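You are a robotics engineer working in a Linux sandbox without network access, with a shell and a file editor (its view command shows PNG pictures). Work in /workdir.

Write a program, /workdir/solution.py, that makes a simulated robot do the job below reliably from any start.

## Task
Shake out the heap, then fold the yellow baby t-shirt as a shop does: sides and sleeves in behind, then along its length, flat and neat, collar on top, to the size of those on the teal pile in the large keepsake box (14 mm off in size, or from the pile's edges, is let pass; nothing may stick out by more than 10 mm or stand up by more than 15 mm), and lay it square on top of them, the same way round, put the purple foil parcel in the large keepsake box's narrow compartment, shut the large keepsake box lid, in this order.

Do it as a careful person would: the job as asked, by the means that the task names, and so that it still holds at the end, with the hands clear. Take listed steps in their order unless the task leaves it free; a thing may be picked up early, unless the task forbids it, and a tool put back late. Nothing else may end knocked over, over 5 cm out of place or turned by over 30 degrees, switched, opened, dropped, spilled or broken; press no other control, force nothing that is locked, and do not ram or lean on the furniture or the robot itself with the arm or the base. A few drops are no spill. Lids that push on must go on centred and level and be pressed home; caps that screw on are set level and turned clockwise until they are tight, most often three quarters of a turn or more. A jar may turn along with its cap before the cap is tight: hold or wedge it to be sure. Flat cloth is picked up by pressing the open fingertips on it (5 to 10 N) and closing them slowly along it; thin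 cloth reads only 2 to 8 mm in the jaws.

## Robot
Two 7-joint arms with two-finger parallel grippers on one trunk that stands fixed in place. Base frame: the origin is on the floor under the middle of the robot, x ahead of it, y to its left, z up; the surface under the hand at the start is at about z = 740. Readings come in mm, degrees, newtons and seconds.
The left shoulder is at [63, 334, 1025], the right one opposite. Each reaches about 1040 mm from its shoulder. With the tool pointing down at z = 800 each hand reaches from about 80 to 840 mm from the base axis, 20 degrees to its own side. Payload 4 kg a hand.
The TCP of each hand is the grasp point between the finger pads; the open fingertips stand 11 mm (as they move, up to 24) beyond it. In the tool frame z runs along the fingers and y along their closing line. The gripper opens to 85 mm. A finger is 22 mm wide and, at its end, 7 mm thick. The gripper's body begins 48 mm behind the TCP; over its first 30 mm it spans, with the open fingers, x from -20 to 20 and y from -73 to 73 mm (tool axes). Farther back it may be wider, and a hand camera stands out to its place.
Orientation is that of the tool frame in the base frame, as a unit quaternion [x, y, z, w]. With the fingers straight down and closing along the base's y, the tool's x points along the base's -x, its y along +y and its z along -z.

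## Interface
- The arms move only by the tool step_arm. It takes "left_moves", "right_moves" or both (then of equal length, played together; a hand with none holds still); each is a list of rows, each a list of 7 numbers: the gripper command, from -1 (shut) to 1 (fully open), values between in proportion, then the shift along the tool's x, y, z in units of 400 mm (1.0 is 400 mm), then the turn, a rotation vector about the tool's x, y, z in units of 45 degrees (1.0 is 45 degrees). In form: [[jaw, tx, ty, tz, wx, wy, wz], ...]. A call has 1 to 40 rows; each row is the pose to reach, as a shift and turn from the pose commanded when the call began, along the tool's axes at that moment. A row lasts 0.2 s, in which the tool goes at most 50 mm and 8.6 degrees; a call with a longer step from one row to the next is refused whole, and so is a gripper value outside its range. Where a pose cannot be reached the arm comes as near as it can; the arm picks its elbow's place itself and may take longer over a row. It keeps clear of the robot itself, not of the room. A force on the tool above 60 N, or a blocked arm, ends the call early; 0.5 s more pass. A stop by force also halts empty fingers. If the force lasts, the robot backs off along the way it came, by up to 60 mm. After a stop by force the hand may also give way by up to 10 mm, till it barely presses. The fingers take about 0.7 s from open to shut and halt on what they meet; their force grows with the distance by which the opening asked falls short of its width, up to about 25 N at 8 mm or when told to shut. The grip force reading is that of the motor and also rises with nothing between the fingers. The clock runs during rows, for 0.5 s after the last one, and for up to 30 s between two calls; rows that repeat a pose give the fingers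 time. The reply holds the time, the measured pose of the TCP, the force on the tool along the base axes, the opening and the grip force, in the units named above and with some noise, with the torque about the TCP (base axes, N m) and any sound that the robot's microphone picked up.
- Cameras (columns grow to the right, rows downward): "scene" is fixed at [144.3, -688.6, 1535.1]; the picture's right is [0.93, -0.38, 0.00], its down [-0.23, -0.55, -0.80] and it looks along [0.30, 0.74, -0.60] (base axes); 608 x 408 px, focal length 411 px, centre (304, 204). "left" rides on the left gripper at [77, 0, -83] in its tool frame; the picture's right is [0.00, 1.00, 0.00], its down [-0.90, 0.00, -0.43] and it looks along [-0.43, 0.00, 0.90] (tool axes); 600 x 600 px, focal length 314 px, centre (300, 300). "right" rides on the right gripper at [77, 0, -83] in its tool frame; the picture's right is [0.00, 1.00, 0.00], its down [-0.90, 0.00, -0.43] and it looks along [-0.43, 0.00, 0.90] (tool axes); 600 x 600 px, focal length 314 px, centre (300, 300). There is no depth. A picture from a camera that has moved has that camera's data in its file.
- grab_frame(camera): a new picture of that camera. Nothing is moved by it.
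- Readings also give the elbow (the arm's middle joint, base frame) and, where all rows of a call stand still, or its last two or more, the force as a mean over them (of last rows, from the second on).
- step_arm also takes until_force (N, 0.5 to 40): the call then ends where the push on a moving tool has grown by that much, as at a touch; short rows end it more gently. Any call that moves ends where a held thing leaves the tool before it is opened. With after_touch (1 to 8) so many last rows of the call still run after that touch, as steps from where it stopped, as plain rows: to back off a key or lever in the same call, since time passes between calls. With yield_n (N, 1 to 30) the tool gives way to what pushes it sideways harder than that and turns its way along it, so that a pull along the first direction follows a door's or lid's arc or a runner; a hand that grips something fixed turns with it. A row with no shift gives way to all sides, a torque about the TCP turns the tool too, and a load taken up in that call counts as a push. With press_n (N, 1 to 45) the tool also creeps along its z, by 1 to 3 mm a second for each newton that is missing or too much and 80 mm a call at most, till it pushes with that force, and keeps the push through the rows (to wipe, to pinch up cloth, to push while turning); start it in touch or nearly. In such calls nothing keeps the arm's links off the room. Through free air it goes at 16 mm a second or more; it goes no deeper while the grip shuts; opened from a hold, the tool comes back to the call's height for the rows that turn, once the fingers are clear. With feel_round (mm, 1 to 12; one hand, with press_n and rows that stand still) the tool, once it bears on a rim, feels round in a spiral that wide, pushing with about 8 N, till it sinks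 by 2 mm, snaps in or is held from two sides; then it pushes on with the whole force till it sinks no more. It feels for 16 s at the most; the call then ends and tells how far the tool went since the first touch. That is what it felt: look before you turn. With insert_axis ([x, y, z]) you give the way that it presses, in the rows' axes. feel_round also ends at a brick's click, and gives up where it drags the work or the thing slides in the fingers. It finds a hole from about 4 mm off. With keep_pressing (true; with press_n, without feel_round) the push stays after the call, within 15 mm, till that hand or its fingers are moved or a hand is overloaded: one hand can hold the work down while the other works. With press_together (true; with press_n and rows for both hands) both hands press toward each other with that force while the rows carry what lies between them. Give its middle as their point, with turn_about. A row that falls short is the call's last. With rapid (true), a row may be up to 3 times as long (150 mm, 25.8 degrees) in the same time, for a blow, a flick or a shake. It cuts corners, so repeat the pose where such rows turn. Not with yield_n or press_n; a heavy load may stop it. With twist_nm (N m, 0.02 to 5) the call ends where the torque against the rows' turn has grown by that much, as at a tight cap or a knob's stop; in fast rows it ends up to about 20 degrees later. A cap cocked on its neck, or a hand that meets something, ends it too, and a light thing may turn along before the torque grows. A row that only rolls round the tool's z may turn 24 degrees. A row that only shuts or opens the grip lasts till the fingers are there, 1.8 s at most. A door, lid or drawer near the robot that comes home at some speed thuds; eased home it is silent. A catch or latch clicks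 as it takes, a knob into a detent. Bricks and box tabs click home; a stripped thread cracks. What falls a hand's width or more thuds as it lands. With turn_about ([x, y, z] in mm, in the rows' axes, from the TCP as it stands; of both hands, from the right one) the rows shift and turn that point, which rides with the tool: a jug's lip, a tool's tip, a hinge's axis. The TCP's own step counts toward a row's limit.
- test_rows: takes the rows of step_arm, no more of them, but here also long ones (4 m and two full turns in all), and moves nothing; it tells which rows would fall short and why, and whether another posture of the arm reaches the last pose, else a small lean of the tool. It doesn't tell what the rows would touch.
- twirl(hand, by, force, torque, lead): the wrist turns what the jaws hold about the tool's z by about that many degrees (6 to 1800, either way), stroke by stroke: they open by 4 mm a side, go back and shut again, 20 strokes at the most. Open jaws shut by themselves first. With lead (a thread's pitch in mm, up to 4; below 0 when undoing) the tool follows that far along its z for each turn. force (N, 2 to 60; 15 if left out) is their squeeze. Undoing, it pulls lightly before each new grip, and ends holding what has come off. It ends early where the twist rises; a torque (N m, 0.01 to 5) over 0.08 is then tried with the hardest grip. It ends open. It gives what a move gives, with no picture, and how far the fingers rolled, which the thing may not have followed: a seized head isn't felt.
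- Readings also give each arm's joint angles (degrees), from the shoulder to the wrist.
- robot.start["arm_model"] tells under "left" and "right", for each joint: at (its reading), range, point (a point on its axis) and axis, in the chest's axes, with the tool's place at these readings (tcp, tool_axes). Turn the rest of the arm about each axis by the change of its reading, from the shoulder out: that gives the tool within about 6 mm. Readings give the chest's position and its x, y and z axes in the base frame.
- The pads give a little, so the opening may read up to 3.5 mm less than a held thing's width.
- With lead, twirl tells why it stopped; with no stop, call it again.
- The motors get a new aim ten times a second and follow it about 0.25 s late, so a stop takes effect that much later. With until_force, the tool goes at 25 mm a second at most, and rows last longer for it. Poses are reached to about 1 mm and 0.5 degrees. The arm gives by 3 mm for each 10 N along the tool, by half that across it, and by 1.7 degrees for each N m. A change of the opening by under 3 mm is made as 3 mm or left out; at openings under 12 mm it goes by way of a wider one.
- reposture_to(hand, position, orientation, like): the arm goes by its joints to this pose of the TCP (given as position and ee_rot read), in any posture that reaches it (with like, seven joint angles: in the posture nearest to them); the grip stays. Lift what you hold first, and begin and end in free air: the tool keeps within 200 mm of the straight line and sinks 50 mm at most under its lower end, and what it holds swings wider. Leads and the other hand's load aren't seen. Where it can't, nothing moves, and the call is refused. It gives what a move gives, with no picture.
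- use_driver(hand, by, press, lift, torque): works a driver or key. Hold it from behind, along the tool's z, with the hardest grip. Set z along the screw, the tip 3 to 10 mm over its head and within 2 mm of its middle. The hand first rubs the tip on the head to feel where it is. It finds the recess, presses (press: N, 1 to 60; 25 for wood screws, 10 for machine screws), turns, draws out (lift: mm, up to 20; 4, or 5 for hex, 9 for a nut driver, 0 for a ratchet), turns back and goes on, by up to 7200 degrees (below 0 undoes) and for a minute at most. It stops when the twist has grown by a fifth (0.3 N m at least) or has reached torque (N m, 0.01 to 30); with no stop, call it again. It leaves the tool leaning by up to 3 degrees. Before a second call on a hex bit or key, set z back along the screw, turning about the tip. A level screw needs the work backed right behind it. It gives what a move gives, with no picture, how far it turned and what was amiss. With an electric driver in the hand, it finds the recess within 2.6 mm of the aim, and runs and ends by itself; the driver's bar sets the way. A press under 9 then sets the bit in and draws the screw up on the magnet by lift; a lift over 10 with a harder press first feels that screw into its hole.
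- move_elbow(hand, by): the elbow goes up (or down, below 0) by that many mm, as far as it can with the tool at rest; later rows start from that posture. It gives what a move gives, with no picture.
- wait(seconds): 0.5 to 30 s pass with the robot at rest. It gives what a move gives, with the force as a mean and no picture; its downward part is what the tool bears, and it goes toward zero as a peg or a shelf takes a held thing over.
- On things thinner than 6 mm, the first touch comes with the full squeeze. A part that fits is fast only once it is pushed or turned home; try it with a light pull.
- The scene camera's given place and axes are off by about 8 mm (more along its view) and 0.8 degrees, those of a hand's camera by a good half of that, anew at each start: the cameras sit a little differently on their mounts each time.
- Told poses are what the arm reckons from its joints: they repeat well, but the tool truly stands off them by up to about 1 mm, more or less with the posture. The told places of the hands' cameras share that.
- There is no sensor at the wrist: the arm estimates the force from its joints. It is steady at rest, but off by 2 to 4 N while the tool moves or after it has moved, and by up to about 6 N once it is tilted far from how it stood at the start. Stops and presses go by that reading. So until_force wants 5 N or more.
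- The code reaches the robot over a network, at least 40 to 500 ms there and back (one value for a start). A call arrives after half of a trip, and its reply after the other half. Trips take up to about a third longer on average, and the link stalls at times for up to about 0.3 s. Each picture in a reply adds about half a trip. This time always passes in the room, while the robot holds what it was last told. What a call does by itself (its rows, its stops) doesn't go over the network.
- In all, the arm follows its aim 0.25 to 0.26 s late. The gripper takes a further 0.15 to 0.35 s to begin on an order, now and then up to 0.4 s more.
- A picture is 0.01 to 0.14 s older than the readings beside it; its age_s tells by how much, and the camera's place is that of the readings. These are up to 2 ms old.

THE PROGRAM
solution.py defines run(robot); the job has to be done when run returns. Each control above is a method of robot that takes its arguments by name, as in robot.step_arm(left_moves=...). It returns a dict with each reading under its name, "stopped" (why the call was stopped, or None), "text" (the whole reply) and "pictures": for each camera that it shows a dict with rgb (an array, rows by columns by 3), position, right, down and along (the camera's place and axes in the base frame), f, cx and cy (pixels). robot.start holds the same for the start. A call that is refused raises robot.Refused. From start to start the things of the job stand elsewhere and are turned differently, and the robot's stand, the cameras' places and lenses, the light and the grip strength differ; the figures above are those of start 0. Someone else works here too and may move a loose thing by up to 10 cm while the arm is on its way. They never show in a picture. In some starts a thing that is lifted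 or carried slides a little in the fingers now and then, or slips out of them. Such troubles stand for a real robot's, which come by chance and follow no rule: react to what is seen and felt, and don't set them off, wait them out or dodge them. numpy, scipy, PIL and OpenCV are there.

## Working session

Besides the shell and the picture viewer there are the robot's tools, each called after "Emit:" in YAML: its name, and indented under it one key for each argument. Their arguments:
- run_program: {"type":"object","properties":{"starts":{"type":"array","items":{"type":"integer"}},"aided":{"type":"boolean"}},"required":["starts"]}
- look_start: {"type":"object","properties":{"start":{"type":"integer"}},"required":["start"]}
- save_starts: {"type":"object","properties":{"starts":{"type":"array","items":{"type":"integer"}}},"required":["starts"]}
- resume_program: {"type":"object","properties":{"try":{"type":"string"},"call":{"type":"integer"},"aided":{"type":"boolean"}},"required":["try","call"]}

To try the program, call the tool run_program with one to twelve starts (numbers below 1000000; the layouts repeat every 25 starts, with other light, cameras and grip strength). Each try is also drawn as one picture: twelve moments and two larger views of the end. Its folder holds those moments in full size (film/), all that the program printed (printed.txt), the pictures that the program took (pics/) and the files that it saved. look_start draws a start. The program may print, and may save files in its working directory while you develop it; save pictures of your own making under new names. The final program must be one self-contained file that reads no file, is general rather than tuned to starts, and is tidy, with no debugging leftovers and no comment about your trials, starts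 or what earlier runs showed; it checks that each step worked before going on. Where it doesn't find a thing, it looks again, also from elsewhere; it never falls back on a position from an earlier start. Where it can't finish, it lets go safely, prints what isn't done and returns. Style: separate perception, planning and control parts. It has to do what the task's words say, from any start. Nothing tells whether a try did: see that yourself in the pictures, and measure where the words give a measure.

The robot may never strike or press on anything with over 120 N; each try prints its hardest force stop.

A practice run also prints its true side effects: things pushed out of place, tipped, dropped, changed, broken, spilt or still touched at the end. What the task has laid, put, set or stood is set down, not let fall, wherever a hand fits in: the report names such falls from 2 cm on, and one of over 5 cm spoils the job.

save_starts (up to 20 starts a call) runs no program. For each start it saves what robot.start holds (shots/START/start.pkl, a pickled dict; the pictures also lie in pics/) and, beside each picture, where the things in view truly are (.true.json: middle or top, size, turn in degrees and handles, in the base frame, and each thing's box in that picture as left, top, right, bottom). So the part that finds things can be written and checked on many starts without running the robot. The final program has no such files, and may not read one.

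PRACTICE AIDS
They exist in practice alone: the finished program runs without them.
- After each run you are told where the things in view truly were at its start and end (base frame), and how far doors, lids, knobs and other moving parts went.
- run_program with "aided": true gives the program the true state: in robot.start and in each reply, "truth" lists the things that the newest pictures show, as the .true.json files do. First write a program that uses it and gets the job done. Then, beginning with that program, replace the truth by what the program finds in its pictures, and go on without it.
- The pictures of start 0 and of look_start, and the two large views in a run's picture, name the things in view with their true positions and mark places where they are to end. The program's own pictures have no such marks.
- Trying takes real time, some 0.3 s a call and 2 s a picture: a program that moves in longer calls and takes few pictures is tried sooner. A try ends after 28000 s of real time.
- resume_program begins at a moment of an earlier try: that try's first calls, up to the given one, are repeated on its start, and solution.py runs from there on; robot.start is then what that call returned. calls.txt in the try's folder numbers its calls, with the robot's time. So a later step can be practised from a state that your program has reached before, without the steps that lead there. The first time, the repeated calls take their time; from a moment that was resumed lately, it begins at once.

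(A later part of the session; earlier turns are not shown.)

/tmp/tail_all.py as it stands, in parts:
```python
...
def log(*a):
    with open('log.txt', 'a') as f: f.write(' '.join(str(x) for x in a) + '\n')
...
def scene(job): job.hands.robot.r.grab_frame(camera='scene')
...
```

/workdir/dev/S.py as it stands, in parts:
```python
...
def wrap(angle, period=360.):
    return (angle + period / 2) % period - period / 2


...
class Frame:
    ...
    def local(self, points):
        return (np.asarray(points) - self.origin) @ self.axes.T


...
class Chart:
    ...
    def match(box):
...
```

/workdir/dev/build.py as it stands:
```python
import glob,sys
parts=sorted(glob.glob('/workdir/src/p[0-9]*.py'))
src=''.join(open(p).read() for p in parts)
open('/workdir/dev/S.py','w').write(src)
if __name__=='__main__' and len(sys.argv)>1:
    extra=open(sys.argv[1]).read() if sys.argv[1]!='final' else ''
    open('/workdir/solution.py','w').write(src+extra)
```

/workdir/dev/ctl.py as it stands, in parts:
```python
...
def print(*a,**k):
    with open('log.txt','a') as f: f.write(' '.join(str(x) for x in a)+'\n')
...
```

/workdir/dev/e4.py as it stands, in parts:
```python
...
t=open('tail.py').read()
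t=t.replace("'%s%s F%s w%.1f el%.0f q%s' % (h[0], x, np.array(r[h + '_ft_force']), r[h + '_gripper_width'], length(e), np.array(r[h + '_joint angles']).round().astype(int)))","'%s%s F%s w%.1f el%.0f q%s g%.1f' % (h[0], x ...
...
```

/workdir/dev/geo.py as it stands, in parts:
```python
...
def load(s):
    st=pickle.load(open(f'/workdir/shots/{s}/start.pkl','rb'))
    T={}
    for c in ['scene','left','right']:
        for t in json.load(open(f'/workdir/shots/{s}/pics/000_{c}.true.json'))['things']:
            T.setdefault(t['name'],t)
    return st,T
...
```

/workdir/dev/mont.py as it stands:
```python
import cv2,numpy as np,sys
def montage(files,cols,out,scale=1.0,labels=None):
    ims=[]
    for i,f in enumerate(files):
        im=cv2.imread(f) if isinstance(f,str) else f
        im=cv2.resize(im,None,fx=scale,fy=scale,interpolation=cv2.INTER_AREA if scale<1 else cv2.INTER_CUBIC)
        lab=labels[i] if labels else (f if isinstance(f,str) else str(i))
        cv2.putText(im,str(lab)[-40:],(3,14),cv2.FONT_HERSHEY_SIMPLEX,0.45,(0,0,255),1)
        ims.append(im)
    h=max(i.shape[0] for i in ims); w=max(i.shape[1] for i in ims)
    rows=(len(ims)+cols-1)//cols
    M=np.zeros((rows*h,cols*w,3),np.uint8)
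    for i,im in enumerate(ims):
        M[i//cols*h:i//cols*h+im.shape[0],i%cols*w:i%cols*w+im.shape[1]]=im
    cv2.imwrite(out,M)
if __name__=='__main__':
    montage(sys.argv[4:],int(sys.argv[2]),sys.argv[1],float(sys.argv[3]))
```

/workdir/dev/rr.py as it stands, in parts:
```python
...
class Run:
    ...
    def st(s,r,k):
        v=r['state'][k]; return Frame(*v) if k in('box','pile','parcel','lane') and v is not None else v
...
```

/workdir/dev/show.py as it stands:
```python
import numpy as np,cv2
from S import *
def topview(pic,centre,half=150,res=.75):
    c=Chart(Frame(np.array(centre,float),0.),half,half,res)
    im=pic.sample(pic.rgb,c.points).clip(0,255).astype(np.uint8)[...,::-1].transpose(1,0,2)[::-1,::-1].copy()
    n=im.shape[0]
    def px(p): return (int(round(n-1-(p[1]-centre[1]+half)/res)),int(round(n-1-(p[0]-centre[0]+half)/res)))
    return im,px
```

View /workdir/view/a.png

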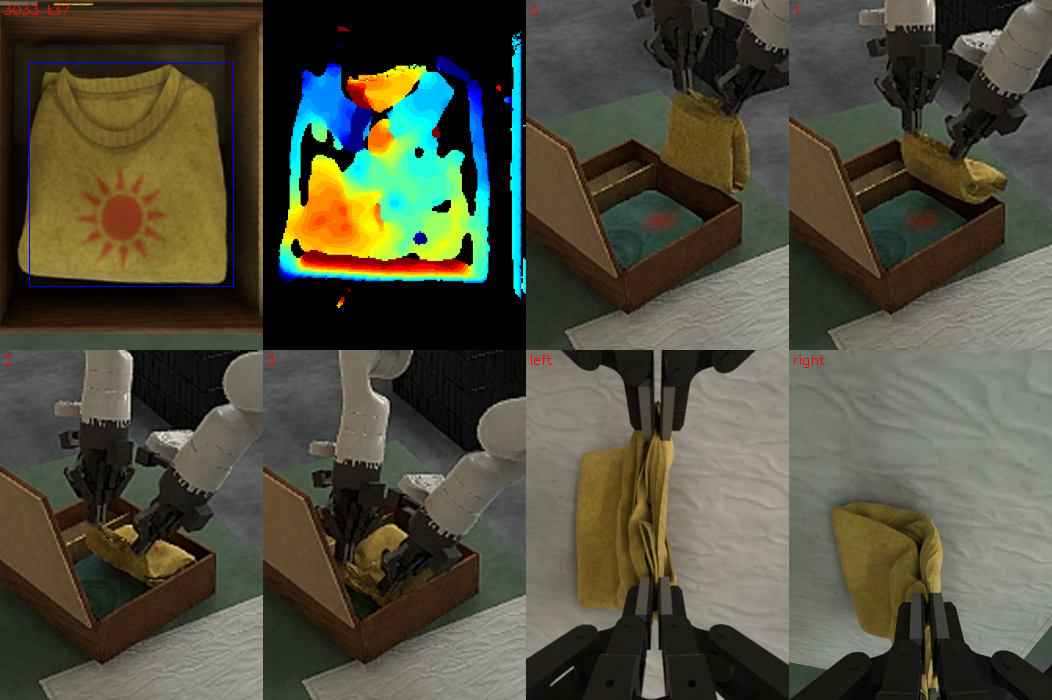

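```bash
cd /workdir/dev; grep -h "left the tool" ../runs/01[0-2]_*/log.txt | awk '{print $3}' | sort | uniq -c; cat > t35.py <<'EOF'
from rr import *
import re
PC='purple foil parcel'
for n in map(int,sys.argv[2:]):
    R=Run(n,sys.argv[1]); rs=[r for r in R.rec if 'stow_parcel' in r['where']]; out=[]
    for r in rs:
        T=r['truth'].get(PC); P=R.st(r,'parcel')
        if T and P: out.append('%d %s %s d%s dyaw%.0f z%.0f'%(r['n'],r['cam'][0],[w for w in r['where'] if 'parcel' in w][0][:4],P.local(np.array(T['centre']))[:2].round(),wrap(T['yaw']-P.yaw,180),T['centre'][2]))
    print(n,' | '.join(out))
EOF
python3 t35.py 012 3003 3033 3067 3093 3101 3135 3170 3177 3204 3234 3263 3296 | cut -c1-260; for n in 3033 3234 3135 3263; do grep -h "move_parcel" ../runs/012_start$n/log.txt | grep -v "PIC\|^ " | head -5 | sed 's/ q\[[^]]*\]//g; s/  */ /g; s/<stow_parcel//' | cut -c1-210; echo; done
```

```text
      2 catch_other_cuff<lay_by_cuffs<spread_shirt
      6 move
      3 move_parcel<stow_parcel
      1 shake_and_lay<lay_by_hem<spread_shirt
3003 112 l meas d[-0.  0.] dyaw-1 z758 | 114 l move d[-1.  1.] dyaw-1 z758 | 119 l move d[-716. -116.] dyaw71 z880
3033 114 l meas d[-1. -1.] dyaw0 z758 | 117 r move d[-1. -1.] dyaw0 z758
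3067 113 l meas d[2. 0.] dyaw-1 z758 | 116 l move d[2. 1.] dyaw-1 z758 | 122 l move d[-662.  399.] dyaw39 z880
3093 92 l meas d[ 1. -1.] dyaw0 z758 | 94 l move d[-1.  1.] dyaw0 z758 | 99 l move d[294. 760.] dyaw-36 z882
3101 184 l meas d[ -4. -67.] dyaw2 z758 | 186 l move d[0. 1.] dyaw1 z758 | 192 l move d[38. 19.] dyaw-13 z758
3135 93 l meas d[ 1. -0.] dyaw0 z758 | 95 l move d[-1.  0.] dyaw0 z758
3170 113 l meas d[-3. -0.] dyaw1 z758 | 116 l move d[-2. -0.] dyaw1 z758 | 121 l move d[-528. -636.] dyaw-31 z879
3177 115 l meas d[0. 2.] dyaw-0 z758 | 119 l move d[-0. -1.] dyaw0 z758 | 124 l move d[ 44. 339.] dyaw-3 z838 | 130 l meas d[0. 0.] dyaw0 z758 | 132 r move d[-0. -1.] dyaw-0 z758 | 137 r move d[-85. 423.] dyaw6 z878
3204 185 l meas d[-1.  2.] dyaw0 z758 | 187 l move d[-1.  2.] dyaw0 z758 | 192 l move d[-264.  197.] dyaw56 z839 | 198 l meas d[-1. -1.] dyaw0 z765 | 200 r move d[1. 1.] dyaw0 z765 | 205 r move d[-91. 404.] dyaw8 z885
3234 121 l meas d[1. 1.] dyaw-0 z758 | 123 l move d[-1. -0.] dyaw-0 z758
3263 145 l meas d[-0. -0.] dyaw1 z758 | 147 l move d[ 2. 60.] dyaw-0 z758 | 152 l move d[ 3. 51.] dyaw-1 z760 | 158 l meas d[ 12. 427.] dyaw10 z760 | 160 l meas d[ 12. 427.] dyaw10 z760 | 162 l meas d[ 12. 427.] dyaw10 z760 | 163 r meas d[ 12. 427.] dyaw10 z76
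3296 140 l meas d[ 1. -1.] dyaw0 z758 | 143 l move d[ 1. -1.] dyaw-0 z758 | 149 l move d[-788.   51.] dyaw79 z879
115 [310|1748] send<move_parcel step 13 l[ 340.1 587.2 1167.9 19.7 -0. -0.5] F[-0.8 0.2 0.3] w74.9 el78 g0.0 r[462.9 226.1 819.4 37.6 -0.1 -0. ] F[0.4 0.8 1.3] w75.1 el38 g0.0 
116 [312|1750] send<move_parcel move 0 l[ 340.7 587.3 1167.7 20.1 -0.2 -0.4] F[-1.6 0.3 0.8] w74.9 el74 g0.0 
118 [313|1753] move_parcel step 3 r[463.6 225.5 760. 37.6 -0. 0.1] F[-1.2 0.3 1.1] w75.1 el40 g0.0 
119 [316|1757] move_parcel step 1 r[463. 225.6 759.6 37.6 -0.1 -0. ] F[-1. 0.5 0.2] w38.4 el40 g0.1 STOP stopped in row 1 (right hand): the held thing left the tool; the commanded pose is now the measured one !

122 [405|2526] send<move_parcel step 15 l[592.5 514.7 821.3 -88. 0.9 -29.9] F[ 3.3 0.2 -1.5] w75.2 el51 g0.0 r[ 339.4 -230. 1169.6 -19.9 0.2 -0. ] F[0.3 1. 0.3] w75.2 el2 g0.1 
124 [407|2529] move_parcel step 3 l[592.7 514.5 760.5 -88. 0.9 -30. ] F[ 2.4 0.6 -2.4] w75.2 el54 g0.1 
125 [408|2530] move_parcel step 1 l[592.5 514.4 760.7 -88. 0.9 -30. ] F[ 2.6 0.9 -2.2] w38.3 el54 g16.1 
126 [409|2532] move_parcel step 5 l[592.7 514.4 820.6 -88. 1.1 -29.9] F[ 2. 0.8 -2.2] w38.0 el53 g0.0 STOP stopped in row 3 (left hand): the held thing left the tool; the commanded pose is now the measured one 

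94 [251|1473] send<move_parcel step 6 l[482.3 578.3 817.3 -28.5 4.2 -2.5] F[-0.6 0.8 1.4] w75.1 el10 g0.0 r[ 341. -230.2 1170.3 -19.8 0.1 0.1] F[ 0.5 -1.3 1.2] w75.1 el11 g0.1 
96 [253|1476] move_parcel step 3 l[482.7 578.5 758. -28.4 4.3 -2.5] F[-0.1 -0.5 1.8] w75.1 el7 g0.0 
97 [255|1479] move_parcel step 1 l[482.6 578.5 758.2 -28.9 4.2 -2.5] F[-0.4 -0.3 1.8] w38.0 el7 g0.1 
98 [256|1480] move_parcel step 5 l[482.9 577.7 778.2 -28.9 4.3 -2.5] F[-0.9 1.5 -0.6] w38.0 el12 g0.0 STOP stopped in row 1 (left hand): the held thing left the tool; the commanded pose is now the measured one 

146 [439|2676] send<move_parcel step 3 l[554.9 500. 817.9 11.1 0.1 -0.1] F[ 0.7 -1.3 -0.8] w75.1 el3 g0.0 r[ 340.1 -229.7 1169.4 -20. 0.1 -0.2] F[ 0.5 1.4 -0.7] w75.1 el5 g0.0 
148 [440|2679] move_parcel step 3 l[554.8 501.5 763. 11.4 0.1 0.5] F[-2.2 -0.1 8.9] w77.1 el4 g3.4 
149 [443|2681] move_parcel step 1 l[556.4 499.4 758.3 11.3 0.2 -0.1] F[ 0.6 -1.2 0.3] w37.1 el4 g0.1 
150 [444|2683] move_parcel step 5 l[555.7 499.3 888.2 11.3 0.2 -0.1] F[ 1.4 -0.6 -2.6] w37.1 el3 g0.0 
151 [446|2685] send<move_parcel step 8 l[535.6 123.2 837.3 0.1 -0. 0.2] F[ 0. 0.6 -0.4] w37.1 el7 g0.1 r[ 340.6 -236.9 1169.8 -20.1 0.1 -0.2] F[ 0.8 2. -0.5] w75.1 el4 g0.0 
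```

```bash
cd /workdir/dev; cat > t36.py <<'EOF'
import glob,re,sys,pickle
for d in sorted(glob.glob(f'/workdir/runs/{sys.argv[1]}_start*')):
    n=int(d.split('start')[1]); out=[]; on=False
    for l in open(d+'/log.txt'):
        m=re.match(r'\d+ \[(\d+)\|',l)
        if not m or 'move_parcel' not in l or 'PIC' in l: continue
        ws=[(h,float(w),float(g or -1)) for h,w,g in re.findall(r'([lr])\[[^\]]*\] F\[[^\]]*\] w([\d.]+) el\d+ q\[[^\]]*\](?: g([\d.]+))?',l) if 25<float(w)<48]
        if ws: out.append('%s%s:%.1f/%.1f%s'%(ws[0][0],m[1],ws[0][1],ws[0][2],'!' if 'left the tool' in l else ''))
    if out: print(d[-13:],n%25,(39,38,37,36)[n//25%12%4] if n>=3000 else '',' '.join(out[:9]))
EOF
python3 t36.py '0*' | cut -c1-190; python3 - <<'EOF'
import json,glob
for n in (8,9,10,3,17):
    for f in glob.glob(f'/workdir/shots/{n}/**/*scene.true.json',recursive=True):
        T=json.load(open(f)); T=T if isinstance(T,list) else T.get('things',T)
        print(n,[t for t in T if 'parcel' in t['name']])
EOF
```

```text
8 [{'name': 'purple foil parcel', 'centre': [462.0, 224.0, 758.0], 'size': [90.0, 40.0, 36.0], 'yaw': 38.0, 'tilt': 0, 'foot_top_z': [740.0, 776.0], 'box': [370, 339, 399, 384]}]
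9 [{'name': 'purple foil parcel', 'centre': [591.0, 515.0, 758.0], 'size': [90.0, 40.0, 36.0], 'yaw': -88.0, 'tilt': 0, 'foot_top_z': [740.0, 776.0], 'box': [494, 130, 530, 162]}]
10 [{'name': 'purple foil parcel', 'centre': [483.0, 579.0, 758.0], 'size': [90.0, 40.0, 36.0], 'yaw': 152.0, 'tilt': 0, 'foot_top_z': [740.0, 776.0], 'box': [386, 354, 423, 372]}]
3 [{'name': 'purple foil parcel', 'centre': [482.0, 519.0, 758.0], 'size': [90.0, 40.0, 36.0], 'yaw': -99.0, 'tilt': 0, 'foot_top_z': [740.0, 776.0], 'box': [325, 346, 341, 382]}]
17 [{'name': 'purple foil parcel', 'centre': [484.0, 436.0, 758.0], 'size': [90.0, 40.0, 36.0], 'yaw': 119.0, 'tilt': 0, 'foot_top_z': [740.0, 776.0], 'box': [352, 344, 391, 381]}]Traceback (most recent call last):
  File "/workdir/dev/t36.py", line 4, in <module>
    for l in open(d+'/log.txt'):
             ~~~~^^^^^^^^^^^^^^
FileNotFoundError: [Errno 2] No such file or directory: '/workdir/runs/003_start0/log.txt'
```

```bash
cd /workdir/dev; python3 t36.py '01*' | cut -c1-190; grep -l -i "parcel" ../runs/00[3-9]*/log.txt | head -3; grep -h -i "sound\|heard" ../runs/012*/log.txt | sed 's/.*!!/!!/' | sort | uniq -c | head
```

```text
011_start2000 0  l109:29.6/-1.0
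011_start2005 5  r188:30.8/-1.0
011_start2007 7  l306:35.5/-1.0 l308:35.5/-1.0 l310:35.5/-1.0 l312:35.5/-1.0 l316:35.5/-1.0 l318:45.5/-1.0 l320:45.5/-1.0 r330:34.8/-1.0 r332:34.8/-1.0
011_start2008 8  r292:34.3/-1.0 r293:34.0/-1.0 r298:34.0/-1.0 r299:34.0/-1.0 r304:34.0/-1.0 r305:45.2/-1.0 r307:46.2/-1.0
011_start2011 11  r290:28.3/-1.0
011_start2012 12  l358:36.9/-1.0 l360:36.9/-1.0 l362:36.9/-1.0 l364:36.9/-1.0 l368:36.9/-1.0 l370:46.0/-1.0 l372:46.0/-1.0 r384:36.4/-1.0 r386:36.4/-1.0
011_start2014 14  r120:36.3/-1.0 r122:36.3/-1.0 r127:36.3/-1.0 r129:36.3/-1.0 r133:36.3/-1.0 r134:44.8/-1.0 r136:45.5/-1.0
011_start2016 16  l147:31.7/-1.0
011_start2019 19  l274:33.3/-1.0
011_start2022 22  r181:31.6/-1.0
011_start2023 23  l343:31.4/-1.0
012_start3003 3 39 l302:39.6/1.0 l304:39.6/1.2 l307:39.6/1.0 l309:39.6/0.9 l313:39.6/1.1 l314:46.0/0.1 l316:46.4/0.1
012_start3033 8 38 r316:38.4/0.1!
012_start3067 17 37 l320:39.1/4.4 l322:39.1/4.9 l327:39.1/5.1 l330:39.1/4.7 l335:39.1/4.9 l336:44.7/0.0 l338:45.5/0.1
012_start3093 18 36 l252:38.8/7.7 l253:38.8/6.8 l258:38.8/7.4 l259:38.8/7.3 l264:38.8/7.4 l265:45.2/0.1 l267:46.4/0.0
012_start3101 1 39 l536:40.0/0.6 l538:39.1/0.0 l542:39.1/0.0 l544:39.1/0.1 l546:39.1/0.1 l549:39.1/0.0 l550:46.1/0.1 l552:46.1/0.0
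012_start3135 10 38 l255:38.0/0.1 l256:38.0/0.0!
012_start3170 20 37 l307:38.8/4.9 l309:38.8/5.2 l314:38.8/4.7 l315:38.8/4.2 l318:38.8/4.5 l319:45.6/0.0 l321:45.6/0.2
012_start3177 2 36 l325:38.8/8.0 l327:38.8/7.9 l330:38.8/7.9 l332:38.8/7.2 l336:38.8/8.4 l337:46.4/0.0 l339:46.4/0.2 r349:38.8/6.8 r350:38.8/6.8
012_start3204 4 39 l524:39.6/0.7 l526:39.6/1.0 l529:39.6/0.6 l531:39.6/0.8 l536:39.6/1.6 l537:45.6/0.0 l540:45.6/0.1 r550:39.6/0.4 r552:39.6/1.2
012_start3234 9 38 l408:38.3/16.1 l409:38.0/0.0!
012_start3263 13 37 l443:37.1/0.1 l444:37.1/0.0 l446:37.1/0.1 l447:37.1/0.0 l452:37.1/0.0 l453:46.4/0.0 l455:46.4/0.0 l474:37.1/0.6 l476:37.1/0.1
012_start3296 21 36 l435:38.7/7.7 l436:38.7/8.0 l442:38.7/8.4 l444:38.7/7.9 l445:38.7/8.6 l449:38.7/7.9 l450:45.5/0.0 l453:46.3/0.0
     12 !! heard: thud
```

```bash
cd /workdir/dev; cat > t37.py <<'EOF'
import glob,pickle,sys,numpy as np
tot=0
for f in sorted(glob.glob(f'/workdir/runs/{sys.argv[1]}_start*/rec.pkl')):
    rec=pickle.load(open(f,'rb')); last={}; out=[]; tot+=1
    for r in rec:
        if not isinstance(r,dict) or 'truth' not in r: continue
        for k,t in r['truth'].items():
            if 'centre' not in t or 'lid' in k or 'teal' in k: continue
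            c=np.array(t['centre'][:2]); w=r.get('where',[''])
            if k in last and np.linalg.norm(c-last[k][0])>12:
                if 'yellow' in k and not ('survey' in w or ('survey' in last[k][2])): pass
                elif 'parcel' in k and 'move_parcel' in last[k][2]: pass
                else: out.append('%s %s %d(%s)->%d(%s)'%(k[-9:],(c-last[k][0]).round(),last[k][1],last[k][2][-2:][0],r['n'],w[-2:][0]))
            last[k]=(c,r['n'],w)
    if out: print(f.split('/')[3],'; '.join(out)[:200])
print(tot)
EOF
python3 t37.py '0*'
```

```text
011_start2000 psake box [ 17. -94.] 29(spread_shirt)->57(box_view)
011_start2016 psake box [ 19. -61.] 38(spread_shirt)->43(spread_shirt)
011_start2019 psake box [ -35. -134.] 27(spread_shirt)->84(lay_on_pile)
012_start3101 il parcel [55. 40.] 88(spread_shirt)->95(spread_shirt)
012_start3263 il parcel [-9. 59.] 145(measure_parcel)->147(move_parcel)
34
```

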